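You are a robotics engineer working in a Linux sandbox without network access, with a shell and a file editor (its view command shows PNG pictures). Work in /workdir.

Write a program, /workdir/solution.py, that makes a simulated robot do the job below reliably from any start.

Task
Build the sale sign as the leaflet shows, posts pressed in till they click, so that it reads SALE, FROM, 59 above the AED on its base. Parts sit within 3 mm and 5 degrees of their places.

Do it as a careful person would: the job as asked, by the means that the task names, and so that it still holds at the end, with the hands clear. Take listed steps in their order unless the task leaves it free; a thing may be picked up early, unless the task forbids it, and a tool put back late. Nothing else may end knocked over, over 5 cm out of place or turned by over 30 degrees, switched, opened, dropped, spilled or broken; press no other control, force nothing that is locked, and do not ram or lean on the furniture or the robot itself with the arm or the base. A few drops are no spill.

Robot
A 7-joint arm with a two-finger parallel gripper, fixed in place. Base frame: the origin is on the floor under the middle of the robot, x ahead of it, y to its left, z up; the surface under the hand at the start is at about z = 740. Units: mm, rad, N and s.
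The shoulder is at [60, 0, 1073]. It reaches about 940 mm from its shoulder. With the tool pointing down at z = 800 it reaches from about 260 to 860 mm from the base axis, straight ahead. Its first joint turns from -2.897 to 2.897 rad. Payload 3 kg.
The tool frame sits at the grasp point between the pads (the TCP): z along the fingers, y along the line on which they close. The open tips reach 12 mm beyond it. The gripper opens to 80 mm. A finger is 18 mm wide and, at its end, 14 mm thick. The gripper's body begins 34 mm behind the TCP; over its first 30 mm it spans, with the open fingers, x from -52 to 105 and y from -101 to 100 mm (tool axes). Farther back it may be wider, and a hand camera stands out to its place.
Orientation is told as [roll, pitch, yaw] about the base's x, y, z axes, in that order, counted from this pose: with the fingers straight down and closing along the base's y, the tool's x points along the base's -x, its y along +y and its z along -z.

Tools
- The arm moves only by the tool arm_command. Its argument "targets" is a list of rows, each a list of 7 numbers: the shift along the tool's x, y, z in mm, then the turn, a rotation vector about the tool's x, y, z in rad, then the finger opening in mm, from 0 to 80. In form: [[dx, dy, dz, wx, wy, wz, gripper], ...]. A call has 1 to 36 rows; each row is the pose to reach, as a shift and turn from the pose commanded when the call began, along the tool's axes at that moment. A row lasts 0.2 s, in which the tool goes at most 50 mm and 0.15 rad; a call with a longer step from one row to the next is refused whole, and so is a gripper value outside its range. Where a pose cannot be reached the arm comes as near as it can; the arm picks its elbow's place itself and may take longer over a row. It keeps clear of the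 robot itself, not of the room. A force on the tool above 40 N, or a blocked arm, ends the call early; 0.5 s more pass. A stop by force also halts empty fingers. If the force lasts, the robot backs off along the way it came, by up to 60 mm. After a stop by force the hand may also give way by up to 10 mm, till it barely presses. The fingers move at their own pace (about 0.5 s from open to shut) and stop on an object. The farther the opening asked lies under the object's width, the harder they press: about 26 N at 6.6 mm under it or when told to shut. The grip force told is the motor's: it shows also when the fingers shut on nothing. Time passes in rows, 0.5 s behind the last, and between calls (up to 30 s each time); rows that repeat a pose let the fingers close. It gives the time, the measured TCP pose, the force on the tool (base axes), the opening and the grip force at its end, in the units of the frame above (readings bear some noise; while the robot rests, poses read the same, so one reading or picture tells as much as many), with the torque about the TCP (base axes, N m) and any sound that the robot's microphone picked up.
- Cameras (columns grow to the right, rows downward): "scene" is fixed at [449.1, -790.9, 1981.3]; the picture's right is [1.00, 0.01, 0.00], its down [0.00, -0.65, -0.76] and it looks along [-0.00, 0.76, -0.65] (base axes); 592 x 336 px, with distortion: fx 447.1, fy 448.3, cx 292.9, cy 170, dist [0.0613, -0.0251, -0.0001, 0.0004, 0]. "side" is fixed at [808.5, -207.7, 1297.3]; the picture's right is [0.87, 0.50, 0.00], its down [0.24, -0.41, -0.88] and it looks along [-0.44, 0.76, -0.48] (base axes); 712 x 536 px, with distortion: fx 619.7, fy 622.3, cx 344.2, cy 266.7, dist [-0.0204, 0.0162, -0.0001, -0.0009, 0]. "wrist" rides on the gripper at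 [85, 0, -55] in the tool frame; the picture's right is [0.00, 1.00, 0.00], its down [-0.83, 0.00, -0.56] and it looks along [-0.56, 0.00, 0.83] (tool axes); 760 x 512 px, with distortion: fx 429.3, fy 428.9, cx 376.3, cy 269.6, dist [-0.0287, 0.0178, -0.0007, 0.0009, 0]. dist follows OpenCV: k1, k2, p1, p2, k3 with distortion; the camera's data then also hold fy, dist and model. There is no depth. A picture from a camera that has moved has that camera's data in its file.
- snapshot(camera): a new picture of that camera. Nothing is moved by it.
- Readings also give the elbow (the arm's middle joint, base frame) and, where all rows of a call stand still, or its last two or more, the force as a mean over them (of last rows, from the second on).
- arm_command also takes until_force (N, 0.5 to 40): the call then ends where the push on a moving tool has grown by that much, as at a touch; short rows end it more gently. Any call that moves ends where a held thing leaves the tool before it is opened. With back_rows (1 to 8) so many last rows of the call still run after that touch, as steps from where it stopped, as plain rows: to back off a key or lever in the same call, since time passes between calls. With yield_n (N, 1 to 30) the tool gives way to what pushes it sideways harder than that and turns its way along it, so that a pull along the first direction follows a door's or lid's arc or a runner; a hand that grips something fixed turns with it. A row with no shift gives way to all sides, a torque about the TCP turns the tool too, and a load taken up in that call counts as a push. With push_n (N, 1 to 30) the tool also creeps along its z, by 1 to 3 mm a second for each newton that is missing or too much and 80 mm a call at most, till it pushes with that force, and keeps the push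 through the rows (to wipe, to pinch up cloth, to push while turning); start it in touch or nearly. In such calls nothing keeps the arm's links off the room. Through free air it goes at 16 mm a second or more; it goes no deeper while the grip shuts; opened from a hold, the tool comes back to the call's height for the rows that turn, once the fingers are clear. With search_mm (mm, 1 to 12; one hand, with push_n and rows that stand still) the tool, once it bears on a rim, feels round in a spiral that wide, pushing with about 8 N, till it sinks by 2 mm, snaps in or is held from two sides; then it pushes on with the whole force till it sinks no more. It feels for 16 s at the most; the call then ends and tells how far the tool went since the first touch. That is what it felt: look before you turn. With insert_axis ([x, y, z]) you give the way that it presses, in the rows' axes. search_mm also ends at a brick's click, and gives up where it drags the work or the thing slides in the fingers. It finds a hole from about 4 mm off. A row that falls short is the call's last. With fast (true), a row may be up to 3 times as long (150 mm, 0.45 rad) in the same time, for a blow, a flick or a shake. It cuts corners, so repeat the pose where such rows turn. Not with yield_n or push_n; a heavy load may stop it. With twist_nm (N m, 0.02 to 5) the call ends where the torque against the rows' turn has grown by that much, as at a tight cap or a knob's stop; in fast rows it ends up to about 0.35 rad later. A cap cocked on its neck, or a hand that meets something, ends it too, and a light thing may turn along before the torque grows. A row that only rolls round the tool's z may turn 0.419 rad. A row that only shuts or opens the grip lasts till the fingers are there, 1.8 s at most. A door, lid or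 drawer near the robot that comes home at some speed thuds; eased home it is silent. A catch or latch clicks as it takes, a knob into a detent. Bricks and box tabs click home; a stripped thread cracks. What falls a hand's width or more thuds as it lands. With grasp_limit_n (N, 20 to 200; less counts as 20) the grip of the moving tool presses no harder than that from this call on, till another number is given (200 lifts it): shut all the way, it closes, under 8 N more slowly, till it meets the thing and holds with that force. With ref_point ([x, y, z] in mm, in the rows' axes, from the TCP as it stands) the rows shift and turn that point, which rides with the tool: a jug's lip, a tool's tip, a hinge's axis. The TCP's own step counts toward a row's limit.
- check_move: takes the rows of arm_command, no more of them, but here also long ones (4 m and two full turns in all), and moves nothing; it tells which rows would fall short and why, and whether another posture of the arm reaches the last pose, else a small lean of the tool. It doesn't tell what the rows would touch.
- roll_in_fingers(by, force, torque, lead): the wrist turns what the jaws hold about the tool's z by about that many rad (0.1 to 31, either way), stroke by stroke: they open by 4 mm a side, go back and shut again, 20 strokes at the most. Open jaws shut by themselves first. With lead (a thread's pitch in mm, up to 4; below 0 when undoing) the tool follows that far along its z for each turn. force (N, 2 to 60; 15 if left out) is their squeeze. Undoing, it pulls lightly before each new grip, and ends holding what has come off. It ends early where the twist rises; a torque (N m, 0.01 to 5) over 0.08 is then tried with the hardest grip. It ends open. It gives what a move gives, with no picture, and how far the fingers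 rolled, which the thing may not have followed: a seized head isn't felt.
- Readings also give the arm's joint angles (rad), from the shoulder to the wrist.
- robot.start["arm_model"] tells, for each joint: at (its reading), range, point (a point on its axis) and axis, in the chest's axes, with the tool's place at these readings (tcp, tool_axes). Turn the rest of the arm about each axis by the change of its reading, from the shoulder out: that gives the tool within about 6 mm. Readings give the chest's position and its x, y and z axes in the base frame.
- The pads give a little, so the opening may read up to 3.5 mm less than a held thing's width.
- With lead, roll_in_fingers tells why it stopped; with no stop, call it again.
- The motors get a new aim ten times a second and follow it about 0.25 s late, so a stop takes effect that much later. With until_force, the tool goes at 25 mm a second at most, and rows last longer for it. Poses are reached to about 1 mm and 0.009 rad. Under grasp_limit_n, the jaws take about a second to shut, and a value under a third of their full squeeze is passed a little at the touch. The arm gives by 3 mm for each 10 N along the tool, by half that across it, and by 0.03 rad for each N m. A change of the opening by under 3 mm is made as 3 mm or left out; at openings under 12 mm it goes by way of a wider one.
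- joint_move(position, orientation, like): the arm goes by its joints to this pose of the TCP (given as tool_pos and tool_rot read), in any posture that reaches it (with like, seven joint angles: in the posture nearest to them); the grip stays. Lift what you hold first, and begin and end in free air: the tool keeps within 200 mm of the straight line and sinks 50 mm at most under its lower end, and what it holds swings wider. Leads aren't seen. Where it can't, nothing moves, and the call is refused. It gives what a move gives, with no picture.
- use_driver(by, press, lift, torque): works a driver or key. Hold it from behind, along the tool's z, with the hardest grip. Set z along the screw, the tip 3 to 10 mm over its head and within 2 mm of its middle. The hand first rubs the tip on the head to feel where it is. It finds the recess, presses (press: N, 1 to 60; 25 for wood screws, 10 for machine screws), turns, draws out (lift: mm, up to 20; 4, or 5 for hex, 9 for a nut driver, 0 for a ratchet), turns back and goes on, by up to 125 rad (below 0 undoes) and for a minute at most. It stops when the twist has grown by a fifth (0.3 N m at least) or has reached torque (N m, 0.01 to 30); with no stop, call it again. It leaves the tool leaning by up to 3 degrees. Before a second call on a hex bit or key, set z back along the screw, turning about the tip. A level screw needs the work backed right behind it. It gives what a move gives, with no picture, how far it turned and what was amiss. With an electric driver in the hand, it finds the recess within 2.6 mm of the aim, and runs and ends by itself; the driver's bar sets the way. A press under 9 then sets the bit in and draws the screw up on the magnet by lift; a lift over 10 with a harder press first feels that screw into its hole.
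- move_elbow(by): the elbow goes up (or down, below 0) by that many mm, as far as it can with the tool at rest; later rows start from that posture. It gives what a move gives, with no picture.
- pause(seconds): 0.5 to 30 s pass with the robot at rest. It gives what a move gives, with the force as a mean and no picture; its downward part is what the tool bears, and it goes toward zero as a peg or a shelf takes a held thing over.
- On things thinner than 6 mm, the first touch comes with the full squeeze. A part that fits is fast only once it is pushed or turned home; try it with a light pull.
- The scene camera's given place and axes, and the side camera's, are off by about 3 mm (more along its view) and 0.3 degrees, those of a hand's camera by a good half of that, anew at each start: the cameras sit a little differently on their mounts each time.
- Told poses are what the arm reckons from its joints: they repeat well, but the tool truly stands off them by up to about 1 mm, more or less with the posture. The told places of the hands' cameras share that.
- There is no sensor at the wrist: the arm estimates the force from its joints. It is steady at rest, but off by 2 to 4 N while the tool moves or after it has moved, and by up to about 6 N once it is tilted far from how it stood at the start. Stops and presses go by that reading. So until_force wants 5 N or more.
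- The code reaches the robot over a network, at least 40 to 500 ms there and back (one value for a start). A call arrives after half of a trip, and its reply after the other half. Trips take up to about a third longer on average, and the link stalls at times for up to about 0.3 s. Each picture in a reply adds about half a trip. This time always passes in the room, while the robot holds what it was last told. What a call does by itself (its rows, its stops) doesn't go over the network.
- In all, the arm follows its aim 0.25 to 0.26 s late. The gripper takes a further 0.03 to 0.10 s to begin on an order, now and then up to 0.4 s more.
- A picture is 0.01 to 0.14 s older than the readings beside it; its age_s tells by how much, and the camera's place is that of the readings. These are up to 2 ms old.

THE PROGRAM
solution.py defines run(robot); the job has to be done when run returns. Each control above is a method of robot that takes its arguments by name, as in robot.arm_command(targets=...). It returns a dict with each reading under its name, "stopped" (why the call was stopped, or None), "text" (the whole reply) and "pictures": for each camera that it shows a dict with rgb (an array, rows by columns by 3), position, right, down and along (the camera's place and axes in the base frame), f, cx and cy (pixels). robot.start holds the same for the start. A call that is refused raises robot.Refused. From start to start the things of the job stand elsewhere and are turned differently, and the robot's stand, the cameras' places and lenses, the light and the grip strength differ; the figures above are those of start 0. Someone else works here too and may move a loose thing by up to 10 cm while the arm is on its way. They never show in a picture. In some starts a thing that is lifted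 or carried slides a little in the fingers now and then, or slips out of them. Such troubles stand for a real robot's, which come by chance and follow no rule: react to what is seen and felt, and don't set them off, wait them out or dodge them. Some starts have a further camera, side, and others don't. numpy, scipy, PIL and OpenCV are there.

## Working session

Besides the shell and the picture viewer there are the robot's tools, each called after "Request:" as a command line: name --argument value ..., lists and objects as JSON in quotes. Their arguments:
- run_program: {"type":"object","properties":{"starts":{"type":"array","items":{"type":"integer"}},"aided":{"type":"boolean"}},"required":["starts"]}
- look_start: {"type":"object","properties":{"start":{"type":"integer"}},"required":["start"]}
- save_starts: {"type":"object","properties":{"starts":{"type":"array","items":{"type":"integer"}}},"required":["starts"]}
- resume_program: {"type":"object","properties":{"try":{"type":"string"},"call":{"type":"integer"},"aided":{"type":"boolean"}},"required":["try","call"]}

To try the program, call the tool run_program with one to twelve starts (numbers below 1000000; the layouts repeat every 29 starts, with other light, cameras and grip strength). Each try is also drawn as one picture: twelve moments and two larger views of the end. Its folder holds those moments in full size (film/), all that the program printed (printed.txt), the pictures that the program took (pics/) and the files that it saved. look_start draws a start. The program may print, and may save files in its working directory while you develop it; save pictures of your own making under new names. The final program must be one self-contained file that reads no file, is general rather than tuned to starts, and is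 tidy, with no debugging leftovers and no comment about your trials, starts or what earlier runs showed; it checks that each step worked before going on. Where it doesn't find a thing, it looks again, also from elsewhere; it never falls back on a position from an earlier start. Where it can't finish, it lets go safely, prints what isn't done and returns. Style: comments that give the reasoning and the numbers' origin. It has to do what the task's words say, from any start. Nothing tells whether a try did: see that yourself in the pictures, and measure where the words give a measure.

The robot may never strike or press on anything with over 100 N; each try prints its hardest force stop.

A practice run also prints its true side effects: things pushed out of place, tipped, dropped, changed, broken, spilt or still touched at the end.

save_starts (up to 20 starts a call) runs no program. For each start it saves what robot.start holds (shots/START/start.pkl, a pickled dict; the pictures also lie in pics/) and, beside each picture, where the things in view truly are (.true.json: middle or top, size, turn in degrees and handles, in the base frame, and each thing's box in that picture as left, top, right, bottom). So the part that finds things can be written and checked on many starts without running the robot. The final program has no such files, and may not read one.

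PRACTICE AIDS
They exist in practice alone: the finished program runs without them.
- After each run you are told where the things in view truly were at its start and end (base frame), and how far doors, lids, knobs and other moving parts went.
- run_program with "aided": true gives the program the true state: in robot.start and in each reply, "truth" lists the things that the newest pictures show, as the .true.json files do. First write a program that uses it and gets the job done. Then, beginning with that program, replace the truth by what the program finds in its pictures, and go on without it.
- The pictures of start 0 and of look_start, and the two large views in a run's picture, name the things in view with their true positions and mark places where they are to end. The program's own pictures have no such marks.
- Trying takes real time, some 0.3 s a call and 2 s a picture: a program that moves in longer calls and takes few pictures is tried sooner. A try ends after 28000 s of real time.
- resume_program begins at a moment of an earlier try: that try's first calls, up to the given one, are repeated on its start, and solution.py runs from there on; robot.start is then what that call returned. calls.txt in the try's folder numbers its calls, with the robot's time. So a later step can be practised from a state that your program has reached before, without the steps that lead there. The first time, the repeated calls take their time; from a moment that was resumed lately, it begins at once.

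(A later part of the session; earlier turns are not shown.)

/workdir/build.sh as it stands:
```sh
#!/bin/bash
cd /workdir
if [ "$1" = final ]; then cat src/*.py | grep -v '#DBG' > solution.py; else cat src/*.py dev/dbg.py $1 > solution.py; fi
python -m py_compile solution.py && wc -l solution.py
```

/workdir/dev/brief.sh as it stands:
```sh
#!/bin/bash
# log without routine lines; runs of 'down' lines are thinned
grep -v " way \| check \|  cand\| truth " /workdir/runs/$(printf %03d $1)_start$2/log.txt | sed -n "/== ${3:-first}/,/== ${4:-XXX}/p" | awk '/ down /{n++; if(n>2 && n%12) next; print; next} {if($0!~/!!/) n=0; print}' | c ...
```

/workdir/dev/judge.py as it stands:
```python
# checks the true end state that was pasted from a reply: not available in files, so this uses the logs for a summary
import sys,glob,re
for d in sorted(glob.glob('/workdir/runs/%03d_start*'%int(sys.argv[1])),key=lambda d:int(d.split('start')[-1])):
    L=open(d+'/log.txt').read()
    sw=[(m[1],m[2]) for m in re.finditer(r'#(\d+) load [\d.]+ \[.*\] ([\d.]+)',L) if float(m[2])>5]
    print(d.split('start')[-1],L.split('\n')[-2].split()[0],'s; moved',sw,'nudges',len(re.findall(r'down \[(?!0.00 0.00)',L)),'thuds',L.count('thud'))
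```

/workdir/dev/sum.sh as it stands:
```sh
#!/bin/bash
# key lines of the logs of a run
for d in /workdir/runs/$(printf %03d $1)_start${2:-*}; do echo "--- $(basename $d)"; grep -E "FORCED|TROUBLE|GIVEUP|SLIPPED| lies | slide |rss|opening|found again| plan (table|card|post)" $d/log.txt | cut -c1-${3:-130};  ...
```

```bash
cd /workdir; python dev/judge.py 48; dev/sum.sh 48 | head -80; dev/brief.sh 48 135 first second | head -60
```

```text
124 537 s; moved [] nudges 0 thuds 0
125 428 s; moved [] nudges 0 thuds 0
126 491 s; moved [] nudges 0 thuds 0
127 469 s; moved [] nudges 0 thuds 0
128 384 s; moved [] nudges 0 thuds 0
129 565 s; moved [('13', '22.11'), ('53', '16.40')] nudges 0 thuds 0
130 656 s; moved [] nudges 0 thuds 2
131 419 s; moved [] nudges 0 thuds 0
132 481 s; moved [] nudges 0 thuds 0
133 421 s; moved [] nudges 0 thuds 0
134 463 s; moved [] nudges 0 thuds 0
135 451 s; moved [] nudges 0 thuds 0
--- 048_start124
  262 #37 slide card rack [-14.0 -56.0 0.00] 38 [0.00 0.00 -1.00]
  293 #39 found again card rack [-0.09 0.57 0.00]
  498 #71 slide card rack [8.83 35.0 0.00] 38 [0.00 0.00 -1.00]
  530 #73 found again card rack [-0.29 -0.04 0.00]
  537 #74 rss 276
--- 048_start125
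  163 #31 slide card rack [-28.0 -56.0 0.00] 38 [0.00 0.00 -1.00]
  193 #33 found again card rack [0.73 -1.11 0.00]
  398 #74 slide card rack [21.4 45.0 0.00] 38 [0.00 0.00 -1.00]
  421 #76 found again card rack [-0.83 -1.24 0.00]
  428 #77 rss 271
--- 048_start126
  404 #65 TROUBLE the top bar is not where it was
  437 #71 lies None True [0.00 0.00 1.00] [473.9 267.4 748.0]
  491 #80 rss 285
--- 048_start127
  469 #74 rss 270
--- 048_start128
  384 #72 rss 273
--- 048_start129
   81 #13 SLIPPED
  231 #40 slide card rack [-14.0 -70.0 0.00] 38 [0.00 0.00 -1.00]
  265 #42 found again card rack [-0.82 0.25 0.00]
  329 #53 SLIPPED
  428 #70 slide top bar [18.0 -108.0 0.00] 0 [0.42 0.24 -0.88]
  490 #76 lies None True [0.00 0.00 1.00] [748.8 412.6 748.0]
  530 #84 slide card rack [14.2 55.6 0.00] 38 [0.00 0.00 -1.00]
  558 #86 found again card rack [-0.30 -0.62 0.00]
  565 #87 rss 285
--- 048_start130
  180 #25 TROUBLE the second long post slipped out of the fingers
  225 #31 lies None True [0.00 -1.00 0.00] [495.7 361.5 748.0]
  269 #35 TROUBLE the second long post slipped out of the fingers
  314 #41 lies None True [0.00 1.00 0.00] [497.4 364.7 748.0]
  656 #92 rss 323
--- 048_start131
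  419 #76 rss 272
--- 048_start132
  242 #43 slide card rack [-28.0 -70.0 0.00] 38 [0.00 0.00 -1.00]
  271 #45 found again card rack [0.16 -0.37 0.00]
  446 #80 slide card rack [20.9 51.3 0.00] 38 [0.00 0.00 -1.00]
  476 #82 found again card rack [0.74 -1.50 0.00]
  481 #83 rss 277
--- 048_start133
  421 #75 rss 280
--- 048_start134
  463 #73 rss 270
--- 048_start135
   60 #10 slide base [0.00 -28.0 0.00] 60 [0.00 0.00 -1.00]
   80 #12 found again base [-2.20 2.82 0.00]
  240 #45 slide card rack [0.00 -56.0 0.00] 38 [0.00 0.00 -1.00]
  263 #47 found again card rack [-0.91 -0.38 0.00]
  424 #84 slide card rack [0.81 36.9 0.00] 38 [0.00 0.00 -1.00]
  447 #86 found again card rack [-0.35 -0.26 0.00]
  451 #87 rss 293
   80 #12 == first long post
   80 #12 plan base 0.23 [0.00 0.00 179.0] [0.00 0.00 -1.00] [-82.0 0.00 34.0] [0.00 0.00 -1.00]
   93 #14 grasp off [1.33 0.02 -0.38 2.56 -2.87 -0.30] 16.00
   95 #15 held (0.80 0.81 0.67 0.66 0.66 0.64 0.62 0.63 0.62) [0.29 0.00 -4.56]
   95 #15 load 0.80 [0.37 0.09 -0.06 2.36 -5.03 -2.81] 0.66
  102 #16 held (0.83 0.83 0.71 0.67 0.64 0.63 0.61 0.59 0.58) [0.26 0.09 -1.14]
  102 #16 load 0.83 [0.37 0.07 0.00 0.33 -1.80 -0.01] 0.40
  106 #17 held (0.74 0.74 0.64 0.63 0.62 0.53 0.57 0.56 0.56) [-0.01 0.17 -4.52]
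  106 #17 load 0.74 [0.09 0.03 0.11 0.52 -5.07 3.59] 0.87
  106 #17 off [-0.17 0.60 8.35 1.48 -2.93 -3.02]
  107 #18 off [0.72 0.58 2.86 1.80 -2.94 6.54]
  108 #19 off [-0.29 -1.13 1.89 -5.23 2.66 -2.82]
  109 #20 off [0.83 0.01 -0.00 2.06 -3.43 -2.30]
  112 #21 down [0.00 0.00] True 2.25 0.00
  115 #21   !! (heard: snap)
  115 #21 press 20 True
  117 #21 == short post
  117 #21 plan base 1.29 [0.00 0.00 85.0] [0.00 0.00 -1.00] [0.00 0.00 34.0] [0.00 0.00 -1.00]
  132 #23 grasp off [0.79 0.26 -0.64 -1.82 -1.18 3.88] 16.00
  134 #24 held (0.74 0.75 0.62 0.55 0.52 0.46 0.42 0.44 0.41) [0.67 -0.52 -4.64]
  134 #24 load 0.74 [0.55 0.08 -0.43 -5.02 -3.45 -1.67] 0.79
  141 #25 held (0.83 0.83 0.68 0.61 0.55 0.52 0.48 0.45 0.44) [0.59 -0.44 -4.33]
  141 #25 load 0.83 [0.44 -0.00 -0.32 -3.46 -2.45 5.59] 0.62
  146 #26 held (0.82 0.81 0.66 0.61 0.50 0.45 0.44 0.41 0.38) [0.82 -0.61 -5.80]
  146 #26 load 0.82 [0.61 0.01 -0.45 -3.50 -3.34 4.62] 0.84
  146 #26 off [-1.74 2.23 8.58 7.86 -2.00 -1.53]
  147 #27 off [0.26 -1.22 3.01 -3.82 -3.51 -1.72]
  148 #28 off [-0.56 0.75 2.30 1.85 3.74 -1.09]
  149 #29 off [0.66 -0.69 -0.26 -4.75 -3.97 -1.85]
  153 #30 down [0.00 0.00] True 2.26 0.00
  156 #30   !! (heard: snap)
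  156 #30 press 20 True
  158 #30 == second long post
```

```bash
cd /workdir; rm -rf src_v48; cp -r src src_v48; ./build.sh final; sed -n 1,520p solution.py
```

```text
2294 solution.py
"""Builds the sale sign: three posts, the cards 5 and 9, FROM, SALE and the top bar, in the leaflet's order.

All is found with the wrist camera, by laying box models of the things over the edges in its
pictures. Each part is measured again before it is taken, in the hand, and over its place; it is
then lowered by feel. A post counts as in once it clicks, a card or the bar once it is seen in
the sign. What is out of reach is slid nearer; what has moved, slipped or fallen is looked for
and taken anew. Lengths are in mm, angles in rad, forces in N.
"""

import contextlib
import dataclasses
import functools
import itertools
import warnings

import cv2
import numpy as np
from scipy.spatial.transform import Rotation

# ----------------------------------------------------------------------------
# Rigid poses (4 x 4 matrices)
# ----------------------------------------------------------------------------

UP = np.array([0.0, 0.0, 1.0])
FINGERS_DOWN = np.diag([-1.0, 1.0, -1.0])   # the tool's axes at roll = pitch = yaw = 0
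inv = np.linalg.inv
norm = np.linalg.norm


def pose(position=(0, 0, 0), axes=None):
    T = np.eye(4)
    T[:3, 3] = position
    if axes is not None:
        u, _, vt = np.linalg.svd(axes)       # told axes are rounded: square them up
        T[:3, :3] = u @ vt
    return T


def twist(v):
    """The pose made of a shift v[:3] and a rotation vector v[3:]; or one pose for each row of v."""
    v = np.array(v, float)
    T = np.zeros(v.shape[:-1] + (4, 4))
    T[..., :3, :3] = cv2.Rodrigues(v[3:])[0] if v.ndim == 1 else Rotation.from_rotvec(v[:, 3:]).as_matrix()
    T[..., :3, 3], T[..., 3, 3] = v[..., :3], 1
    return T


def untwist(T):
    return np.r_[T[:3, 3], Rotation.from_matrix(T[:3, :3]).as_rotvec()]


def at(x=0.0, y=0.0, z=0.0, yaw=0.0):
    return twist([x, y, z, 0, 0, yaw])


def yaw_of(T):
    return float(np.arctan2(T[1, 0], T[0, 0]))


def wrap(angle):
    return (angle + np.pi) % (2 * np.pi) - np.pi


def carry(T, points):
    """The points as one pose moves them, or as each of a stack of poses does."""
    return np.asarray(points, float) @ T[..., :3, :3].swapaxes(-1, -2) + (T[:3, 3] if T.ndim == 2 else T[:, None, :3, 3])


def unit(v):
    return v / (norm(v, axis=-1, keepdims=True) + 1e-9)


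def raised(T, height):
    return at(z=height) @ T


def between(A, B, share):
    """The pose that lies this share of the straight way from A to B."""
    return A @ twist(untwist(inv(A) @ B) * share)


def hand_pose(x, y, z, yaw=0.0, pitch=0.0, roll=0.0):
    """Fingers down, closing along the y of a frame turned by yaw; the camera is on its -x side."""
    return at(x, y, z, yaw) @ twist([0, 0, 0, 0, pitch, 0]) @ twist([0, 0, 0, roll, 0, 0]) @ pose(axes=FINGERS_DOWN)


# ----------------------------------------------------------------------------
# The kit. Sizes (mm) are measured on the parts; where they lie is found anew.
# ----------------------------------------------------------------------------

TABLE = 740.0


def box(x, y, z):
    """Bounds (2 x 3) from three pairs; a single number is a half width."""
    return np.array([(-s, s) if np.isscalar(s) else sorted(s) for s in (x, y, z)], float).T


def grid(*axes):
    return np.stack(np.meshgrid(*axes, indexing="ij"), -1).reshape(-1, len(axes)).astype(float)


def skin(boxes, step):
    """Points all over the faces of the boxes."""
    points = []
    for low, high in boxes:
        p = grid(*[np.linspace(a, b, int(np.ceil((b - a) / step)) + 1) for a, b in zip(low, high)])
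        points.append(p[((p == low) | (p == high)).any(1)])
    return np.vstack(points)


class Shape:
    """A union of boxes: `boxes` give the edges that a camera sees, `hull` the room it takes."""

    def __init__(self, boxes, hull=None, step=4.0):
        self.boxes = np.array(boxes)
        self.hull = self.boxes if hull is None else np.array(hull)
        self.middle, self.size = self.hull[0].mean(0), self.hull[0, 1] - self.hull[0, 0]     # of its main body
        self.skin = skin(self.hull, max(step, 8))
        self.low, self.high = self.hull[:, 0].min(0), self.hull[:, 1].max(0)
        axes, rows = np.eye(3), []
        for b, k, i, j in itertools.product(self.boxes, range(3), (0, 1), (0, 1)):
            u, v, length = (k + 1) % 3, (k + 2) % 3, b[1, k] - b[0, k]
            count = max(4, int(length / step))       # short edges tell as much as long ones
            inset = min(length * 0.35, step / 2)
            p = np.zeros((count, 3))
            p[:, k], p[:, u], p[:, v] = np.linspace(b[0, k] + inset, b[1, k] - inset, count), b[i, u], b[j, v]
            # Where boxes meet flush there is no edge to see.
            out_u, out_v = 0.1 * (2 * i - 1) * axes[u], 0.1 * (2 * j - 1) * axes[v]
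            one, other, both = (self.holds(p + d) for d in (out_u - out_v, out_v - out_u, out_u + out_v))
            p = p[~(one | other | both) | ((one != other) & both)]
            rows.append(np.c_[p, np.tile(np.r_[axes[k], 10 * out_u, 10 * out_v], (len(p), 1))])
        self.edge, self.along, *self.faces = np.hsplit(np.vstack(rows), 4)     # faces: the two that meet there

    def holds(self, points):
        p = points[:, None]
        return ((p > self.boxes[:, 0]) & (p < self.boxes[:, 1])).all(-1).any(1)


def socket_block(half_x, half_y, z, sockets):
    """A block along x with a 16 x 12 socket at each of these places."""
    ends = [-half_x] + [x + side for x in sockets for side in (-8, 8)] + [half_x]
    return ([box(half_x, (side * 6, side * half_y), z) for side in (-1, 1)]
            + [box(ends[i:i + 2], 6, z) for i in range(0, len(ends), 2)])


def post_shape(height, pin):
    """An H section with a groove to either side, counted from the shoulder over its tenon. Its core tapers at the top."""
    tenon = box(7.5, 5.5, (-TENON, 0))
    pins = [box(3, 3, (height, height + pin - 2))] if pin else []      # round, and pointed: a box of about its look
    flanges = [box((5 * i, 11 * i), (2 * j, 8 * j), (0, height)) for i, j in grid((-1, 1), (-1, 1))]
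    return Shape([box(5, 8, (0, height - 4)), box(4, 8, (height - 4, height)), tenon] + flanges + pins,
                 [box(11, 8, (0, height)), tenon, box(3.5, 3.5, (0, height + pin))], step=3)


TENON, PIN = 18.0, 13.0
LONG, SHORT = 192.0, 98.0               # the posts from shoulder to top
BASE_TOP, HOLDER_TOP, RACK_FLOOR, RAIL_TOP = 34.0, 29.0, 8.0, 22.0
POST_X = 82.0                           # the outer sockets of the base, and the bar's holes
HOLDER_X = 60.0
SLOTS = (-62.5, -2.5, 62.5)             # the rack's slots, from its front to its back

# The things on the table have their origin on it, under their middle, and face their own -y.
BASE = Shape([box(110, 50, (0, 12.5))] + socket_block(100, 20, (12.5, BASE_TOP), (-POST_X, 0, POST_X)),
             [box(110, 50, (0, 12.5)), box(100, 20, (0, BASE_TOP))])
HOLDER = Shape([box(100, 35, (0, 10))] + socket_block(90, 20, (10, HOLDER_TOP), (-HOLDER_X, 0, HOLDER_X)),
               [box(100, 35, (0, 10)), box(90, 20, (10, HOLDER_TOP))])
RACK = Shape([box(124.5, 87, (0, RACK_FLOOR))]
             + [box(124.5, (y + side * 2.5, y + side * 10), (RACK_FLOOR, RAIL_TOP)) for y in SLOTS for side in (-1, 1)],
             [box(125, 87.5, (0, RACK_FLOOR))] + [box(125, (y - 10.5, y + 10.5), (0, RAIL_TOP)) for y in SLOTS], step=6)
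BAR = Shape([box(98, 11, (0, 16))], step=3)
LONG_POST, SHORT_POST = post_shape(LONG, PIN), post_shape(SHORT, 0)
# Cards stand on their origin, printed on the -y face.
NUMBER, FROM, SALE = (Shape([box(w / 2, 1.5, (0, h))], step=3) for w, h in ((70, 100), (152, 40), (152, 50)))
POSTS, CARDS = (LONG_POST, SHORT_POST), (NUMBER, FROM, SALE)
# Counted from the middle of the table top: a wall at its left end, and the kit's carton in the corner there.
TABLE_HALF = np.array([600.0, 400.0])
ROOM = Shape([box((-800, -600), 1500, (-700, 1200)), box((-600, -280), (190, 400), (0, 100))], step=200)
RIM = Shape([box(*TABLE_HALF, (-1, 0))], step=6)
LEAFLET = Shape([box(210, (0, 2), (0, 297))], [box(216, (-4, 60), (0, 302))], step=25)      # an A3 board on a prop
LEAFLET_LEAN = 0.47


def in_slot(shape, x, y, yaw, turn):
    """The pose in the rack of a card that stands there, turned in its own plane by quarters."""
    return at(x, y, RACK_FLOOR + shape.size[0 if turn else 2] / 2, yaw) @ twist([0, 0, 0, 0, turn, 0]) @ at(*-shape.middle)


def slotted(shape, local):
    """Whether a card at this pose in the rack's frame stands in a slot, on any of its edges."""
    corners = carry(local, grid(*shape.hull[0].T))
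    foot = corners[np.argsort(corners[:, 2])[:4]]
    return (abs(local[1, 1]) > 0.98 and abs(foot[:, 0].mean()) < RACK.high[0]
            and min(norm(foot.mean(0)[1:] - (y, RACK_FLOOR)) for y in SLOTS) < 4)


class Thing:
    """A shape at a pose T: in the base frame, or in the tool frame while it is held."""

    def __init__(self, name, shape, local, on=None):
        self.name, self.shape = name, shape
        self.on, self.local = on, local     # the thing that it stands in and moves with, and its pose there
        self.held = False
        self.lost = False       # it has moved by itself: T is only where it was last
        self.vouched = False    # it was thought lost, but was found where it had been
        self.print = None       # of a card: how its front looks
        self.read = True        # of a card: whether that print was seen since it fell, so that its top is known

    @property
    def T(self):
        return self.local if self.on is None else self.on.T @ self.local

    @T.setter
    def T(self, T):
        self.local = T if self.on is None else inv(self.on.T) @ T

    def corners(self, T=None):
        return carry(self.T if T is None else T, grid(*self.shape.hull[0].T))

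    def off(self, T):
        """How far its farthest corner is from where it would be at the pose T."""
        return norm(self.corners() - self.corners(T), axis=1).max()

    def lying(self, rank=0):
        """A frame in its middle, with z along its most (or second most) upright axis and x along the
        longer of the other two; and its half sizes in that frame."""
        size, axes = self.shape.size, np.eye(3)
        k = np.argsort(-abs(self.T[2, :3]))[rank]
        x, z = axes[(size * (1 - axes[k])).argmax()], axes[k] * np.sign(self.T[2, k])
        frame = pose(self.shape.middle, np.array([x, np.cross(z, x), z]).T)
        return frame, size @ abs(frame[:3, :3]) / 2

    def flat(self):
        """Its pose if it came down on the table, with the side up that is most nearly so."""
        frame, half = self.lying()
        T = self.T @ frame
        return at(*T[:2, 3], TABLE + half[2], yaw_of(T)) @ inv(frame)


# ----------------------------------------------------------------------------
# Seeing
# ----------------------------------------------------------------------------

# The wrist camera as told: it aims at the point 70 mm beyond the TCP.
CAMERA_SLANT = np.arctan2(85, 125)
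CAMERA = twist([85, 0, -54.6, 0, -CAMERA_SLANT, 0]) @ at(yaw=np.pi / 2)


def finger_boxes(opening):
    """The fingers in the tool frame: pads, and the wider knuckles behind them."""
    return np.array([box(half, (side * (opening / 2 + inner), side * (opening / 2 + outer)), z)
                     for side in (-1, 1) for half, inner, outer, z in ((9, 0, 15, (-9, 12)), (12, 5, 27, (-36, -9)))])


def hidden(points, eye, boxes, grow):
    """Which points have one of the boxes between them and the eye."""
    if len(points) > 10000:     # in halves, to spare memory
        return np.concatenate([hidden(half, eye, boxes, grow) for half in np.array_split(points, 2)])
    way = eye - points
    way = np.where(abs(way) < 1e-9, 1e-9, way)[:, None]
    t0, t1 = (boxes[:, 0] - grow - points[:, None]) / way, (boxes[:, 1] + grow - points[:, None]) / way
    enter, leave = np.minimum(t0, t1).max(-1), np.maximum(t0, t1).min(-1)
    return ((enter < leave) & (leave > 0.002) & (enter < 1)).any(1)


class View:
    """One picture of the wrist camera. `mount` leads from its told pose to its true one."""

    def __init__(self, picture, opening, mount):
        self.lens, self.opening, self.mount = picture, opening, mount
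        self.told = pose(picture["position"], np.array([picture["right"], picture["down"], picture["along"]]).T)
        self.hand = self.told @ inv(CAMERA)
        self.image = cv2.GaussianBlur(picture["rgb"].astype(np.float32), (0, 0), 0.7)
        self.size = np.array(self.image.shape[1::-1])

    def place(self, thing, T=None):
        """The thing's pose in the camera's frame."""
        return inv((CAMERA if thing.held else self.told) @ self.mount) @ (thing.T if T is None else T)

    def pixels(self, points):
        """Camera frame to pixels, by OpenCV's lens model."""
        lens = self.lens
        k1, k2, p1, p2, k3 = lens["dist"]
        depth = np.maximum(points[..., 2], 1)
        x, y = np.clip(points[..., 0] / depth, -1.5, 1.5), np.clip(points[..., 1] / depth, -1.5, 1.5)
        r = x * x + y * y
        gain = 1 + r * (k1 + r * (k2 + r * k3))
        return np.stack([lens["cx"] + lens["f"] * (x * gain + 2 * p1 * x * y + p2 * (r + 2 * x * x)),
                         lens["cy"] + lens["fy"] * (y * gain + p1 * (r + 2 * y * y) + 2 * p2 * x * y)], -1)

    def project(self, points):
        return self.pixels(carry(inv(self.told @ self.mount), points))

    def rays(self, pixels):
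        """The camera's place and the directions of these pixels, in the base frame."""
        lens, camera = self.lens, self.told @ self.mount
        matrix = np.array([[lens["f"], 0, lens["cx"]], [0, lens["fy"], lens["cy"]], [0, 0, 1]])
        flat = cv2.undistortPoints(np.array(pixels, float)[:, None], matrix, np.array(lens["dist"], float))[:, 0]
        way = np.c_[flat, np.ones(len(flat))] @ camera[:3, :3].T
        return camera[:3, 3], way / norm(way, axis=1, keepdims=True)

    def read(self, image, pixels):
        """The image at an array of pixels (rows x columns x 2)."""
        image = np.asarray(image, np.float32)
        return np.concatenate([cv2.remap(image, part, None, cv2.INTER_LINEAR, borderMode=cv2.BORDER_REPLICATE)
                               for part in np.array_split(pixels.astype(np.float32), len(pixels) // 30000 + 1)])

    def shows(self, points, things):
        """Which points (camera frame) lie in the picture, with no finger and no thing before them."""
        pixels = self.pixels(points)
        seen = ((pixels > 5) & (pixels < self.size - 6)).all(1)
        blocks = [(CAMERA @ self.mount, finger_boxes(self.opening), 1.5)]
        blocks += [(inv(self.place(thing)), thing.shape.boxes, -0.05) for thing in things]
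        for T, boxes, grow in blocks:
            seen[seen] = ~hidden(carry(T, points[seen]), T[:3, 3], boxes, grow)
        return seen

    @functools.lru_cache(maxsize=8)
    def slopes(self, blur):
        """Products of the slopes along x and y (xx, xy, yy), summed over the colours."""
        dx, dy = (cv2.Sobel(self.image, -1, *d, scale=1 / 8) for d in ((1, 0), (0, 1)))
        products = np.dstack([(dx * dx).sum(-1), (dx * dy).sum(-1), (dy * dy).sum(-1)])
        return np.pad(cv2.GaussianBlur(products, (0, 0), blur)[1:-1, 1:-1], ((1, 1), (1, 1), (0, 0)))

    def edginess(self, pixels, way, blur):
        """From 0 to 1: how clearly an edge runs this way through each pixel."""
        wx, wy = way[..., 0], way[..., 1]
        xx, xy, yy = self.read(self.slopes(blur), pixels).transpose(2, 0, 1)
        slope = np.sqrt(np.maximum((xx - yy) * (wy * wy - wx * wx) - 4 * xy * wx * wy, 0))     # across, less along
        return slope / (slope + 6)

    def colours(self):
        """Masks by colour, and how warm each pixel is. All is taken relative to the table, so light and cast drop out."""
        pixels = grid(np.arange(0, self.size[0], 6), np.arange(0, self.size[1] * 0.72, 6))
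        eye, way = self.rays(pixels)
        radius = norm((eye + way * (TABLE - eye[2]) / np.minimum(way[:, 2:], -0.01))[:, :2], axis=1)
        logs = np.log(cv2.GaussianBlur(self.image, (0, 0), 0.8) + 4)
        column, row = pixels[(radius > 350) & (radius < 1100)].astype(int).T
        sample = logs[row, column] if len(row) > 200 else logs[::6, ::6].reshape(-1, 3)
        logs -= np.median(sample[sample.sum(1) >= np.median(sample.sum(1))], 0)
        light, warm, yellow = logs.mean(-1), logs[..., 0] - logs[..., 1], logs[..., 1] - logs[..., 2]
        # Typical (light, warm, yellow): black plastic (-0.9, -0.04, -0.14), wood (-0.85, 0.2, 0.3),
        # red print (-1.5, 1.0, 0), metal (-0.45, 0.04, 0.08), shadows down to (-0.4, 0, 0).
        return {"black": (light < -0.5) & (warm + yellow < 0.0),
                "wood": (warm + yellow > 0.27) & (yellow > 0.12),
                "red": (warm > 0.45) & (yellow < 0.15),
                "warmth": warm}


def colour_share(views, thing, points, colour, things):
    """The share of the visible ones among these points of a thing that have the colour, and their count."""
    values = [np.zeros(0)]
    for view in views:
        p = carry(view.place(thing), points)
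        p = p[view.shows(p, things)]
        if len(p):
            values.append(view.read(view.colours[colour], view.pixels(p)[None])[0])
    values = np.concatenate(values)
    return values.sum() / max(len(values), 1), len(values)


def print_of(views, card, things):
    """How warm the card's front is every 2 mm; NaN where no view shows it at a fair angle."""
    width, _, height = card.shape.size
    points = grid(np.arange(7 - width / 2, width / 2 - 6, 2), [-1.6], np.arange(4, height - 3, 2))
    total, count = np.zeros((2, len(points)))
    for view in views:
        T = view.place(card)
        p = carry(T, points)
        seen = view.shows(p, things) & (unit(p) @ T[:3, 1] > 0.3)
        total += seen * view.read(view.colours["warmth"], view.pixels(p)[None])[0]
        count += seen
    return np.where(count > 0, total / np.maximum(count, 1), np.nan)


def print_match(views, card, things, known=None):
    """How well the card's front, at its supposed pose, agrees with its own print (or that one): 1 is perfect, 0 not at all."""
    seen, known = print_of(views, card, things), card.print if known is None else known
    both = np.isfinite(seen + known)
    if both.sum() < 150 or seen[both].std() < 0.06:      # a plain back varies less than that, a print by 0.3
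        return 0.0
    return float(np.corrcoef(seen[both], known[both])[0, 1])


def outline(view, thing, things):
    """The thing's edge points that the view shows: their numbers, pixels and directions in the picture."""
    T, shape = view.place(thing), thing.shape
    index = np.nonzero(view.shows(carry(T, shape.edge), things))[0]
    pixels = view.pixels(carry(T, shape.edge[index]))
    way = view.pixels(carry(T, shape.edge[index] + shape.along[index])) - pixels
    return index, pixels, way / (norm(way, axis=1, keepdims=True) + 1e-9)


def unmoved(before, after, part):
    """Whether the top edge across a held part shows just as it did before. It is faint, but nothing hides it or lies beside it."""
    index, pixels, way = outline(before, part, [part])
    top = (part.shape.along[index, 1] > 0) & (part.shape.edge[index, 2] == part.shape.high[2])
    if not top.any():
        return False
    across = pixels[top, None] + (way[top, ::-1] * (-1, 1))[:, None] * np.arange(-9, 10)[:, None]
    a, b = (np.diff(np.log(view.read(view.image, across).mean(0) + 4), axis=0) for view in (before, after))
    return 2 * (a * b).sum() > 0.3 * (a * a + b * b).sum()      # 1 would be the very same; a shift by 2 px leaves under 0.2


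def nearest_edges(view, pixels, way, reach):
    """Looks across each predicted edge point for the true edge: where it is, the normal, and a weight."""
    normal = way[:, ::-1] * (-1, 1)
    steps = np.arange(-reach - 1, reach + 1.01, 0.5)
    across = pixels[:, None] + normal[:, None] * steps[:, None]
    profile = sum(view.read(view.image, across + k * way[:, None]) for k in (-1.5, -0.5, 0.5, 1.5)) / 4
    slope = norm(profile[:, 2:] - profile[:, :-2], axis=-1)
    steps, middle = steps[2:-2], slope[:, 1:-1]
    merit = ((middle >= slope[:, :-2]) & (middle > slope[:, 2:])) * np.sqrt(middle) * np.exp(-(steps / reach) ** 2)
    best, rows = merit.argmax(1), np.arange(len(pixels))
    before, peak, after = (slope[rows, best + k] for k in range(3))
    offset = steps[best] + np.clip(0.25 * (before - after) / np.minimum(before - 2 * peak + after, -1e-6), -0.5, 0.5)
    weight = np.clip((peak - 2.5) / 12, 0, 1) * (merit.max(1) > 0)      # grain alone gives slopes up to 2.5
    return pixels + normal * offset[:, None], normal, weight


def votes(along, thing=None):
    """Weights that give the edges of each direction an equal say: long ones alone do not show a shift along them."""
    say = np.ones(3)
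    if thing and thing.held and thing.shape in POSTS:       # its short edges along the pads are too like those of the fingers
        say = np.r_[1.01 - abs(thing.T[0, :2]), 2]
    weight = along @ (say / np.maximum(along.sum(0), 12))
    return weight / weight.sum()


def changed(thing, T, change):
    """A standing thing moves about its own origin, a held one about the point between the pads."""
    return change @ T if thing.held else T @ change


def fit_edges(views, group, spread, things, reaches=(4, 3, 2, 2), mount_spread=(0,) * 6):
    """Moves the first of a group (the rest stand in it) till all their edges lie on the picture's.

    The spreads say how far each of the six freedoms may be expected to be off; with a spread for
    the camera's mount, that is fitted too. Gives the share of the visible edge points that then
    meet an edge, and how many are visible.
    """
    thing = group[0]
    start, mount = thing.T, views[0].mount
    spread = np.r_[spread, mount_spread]
    free = np.nonzero(spread)[0]

    def settle(x):
        change = np.zeros(12)
        change[free] = x * spread[free]
        thing.T = changed(thing, start, twist(change[:6]))
        for view in views:
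            view.mount = mount @ twist(change[6:])

    def misses(x, matches):
        settle(x)
        return np.concatenate([((view.pixels(carry(view.place(member), points)) - found) * normal).sum(1)
                               for view, member, points, found, normal, _ in matches])

    x = np.zeros(len(free))
    for reach in reaches:
        settle(x)
        outlines = [(view, member, *outline(view, member, things)) for view in views for member in group]
        matches = [(view, member, member.shape.edge[index], *nearest_edges(view, pixels, way, reach))
                   for view, member, index, pixels, way in outlines if len(index)]
        if not matches:
            return 0.0, 0
        strength = np.concatenate([match[-1] for match in matches])
        miss = misses(x, matches)
        J = np.stack([(misses(x + step * 1e-3, matches) - miss) * 1e3 for step in np.eye(len(x))], 1)
        step = np.zeros(len(x))
        for _ in range(8):          # least squares that lets go of far-off points
            weight = strength / (1 + ((miss + J @ step) / (0.25 * reach)) ** 2)
            step = np.linalg.solve(J.T @ (J * weight[:, None]) + np.eye(len(x)), -J.T @ (weight * miss) - x)
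        x += step
    met = np.minimum(strength * 4, 1) * (abs(misses(x, matches)) < 1)
    return float(met @ votes(np.vstack([member.shape.along[index] for _, member, index, _, _ in outlines]), thing)), len(met)


def search_edges(views, thing, changes, things, cost=0.0, blur=1.0):
    """Tries the thing at each of these changes of its pose and leaves it where its edges show best."""
    poses = changed(thing, thing.T, twist(changes) if np.ndim(changes) == 2 else changes)
    total, count = np.zeros(len(poses)), 0
    for view in views:
        index, _, way = outline(view, thing, things)
        keep = slice(None, None, len(index) // 400 + 1)
        index, way = index[keep], way[keep]
        if len(index):
            weight = votes(thing.shape.along[index], thing) * len(index)
            for i in range(0, len(poses), 500):       # in batches, to spare memory
                pixels = view.pixels(carry(view.place(thing, poses[i:i + 500]), thing.shape.edge[index]))
                total[i:i + 500] += view.edginess(pixels, way, blur) @ weight
            count += len(index)
    thing.T = poses[np.argmax(total / max(count, 1) - cost)]


def flat_changes(reach, step, turn, turn_step):
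    """Shifts and turns on the table, up to this reach and turn."""
    shifts, turns = np.arange(-reach, reach + 1e-6, step), np.arange(-turn, turn + 1e-6, turn_step)
    return grid(shifts, shifts, [0], [0], [0], turns)


MAP_CELL = 4.0
MAP_X, MAP_Y = np.arange(-250, 1100, MAP_CELL), np.arange(-750, 1100, MAP_CELL)


def colour_map(views, colour, height, things):
    """A plan of the table at this height: +1 where the views show the colour, -1 where not, 0 unseen."""
    points = grid(MAP_X, MAP_Y, [TABLE + height])
    total, count = np.zeros(len(points)), np.zeros(len(points))
    for view in views:
        p = carry(inv(view.told @ view.mount), points)
        seen = view.shows(p, things)
        pixels = view.pixels(p).reshape(len(MAP_X), len(MAP_Y), 2)
        total += seen * (2 * view.read(view.colours[colour], pixels).ravel() - 1)
        count += seen
    return (total / np.maximum(count, 1)).reshape(len(MAP_X), len(MAP_Y)).astype(np.float32)


def find_patches(plan, half_x, half_y, allowed, count=3):
```

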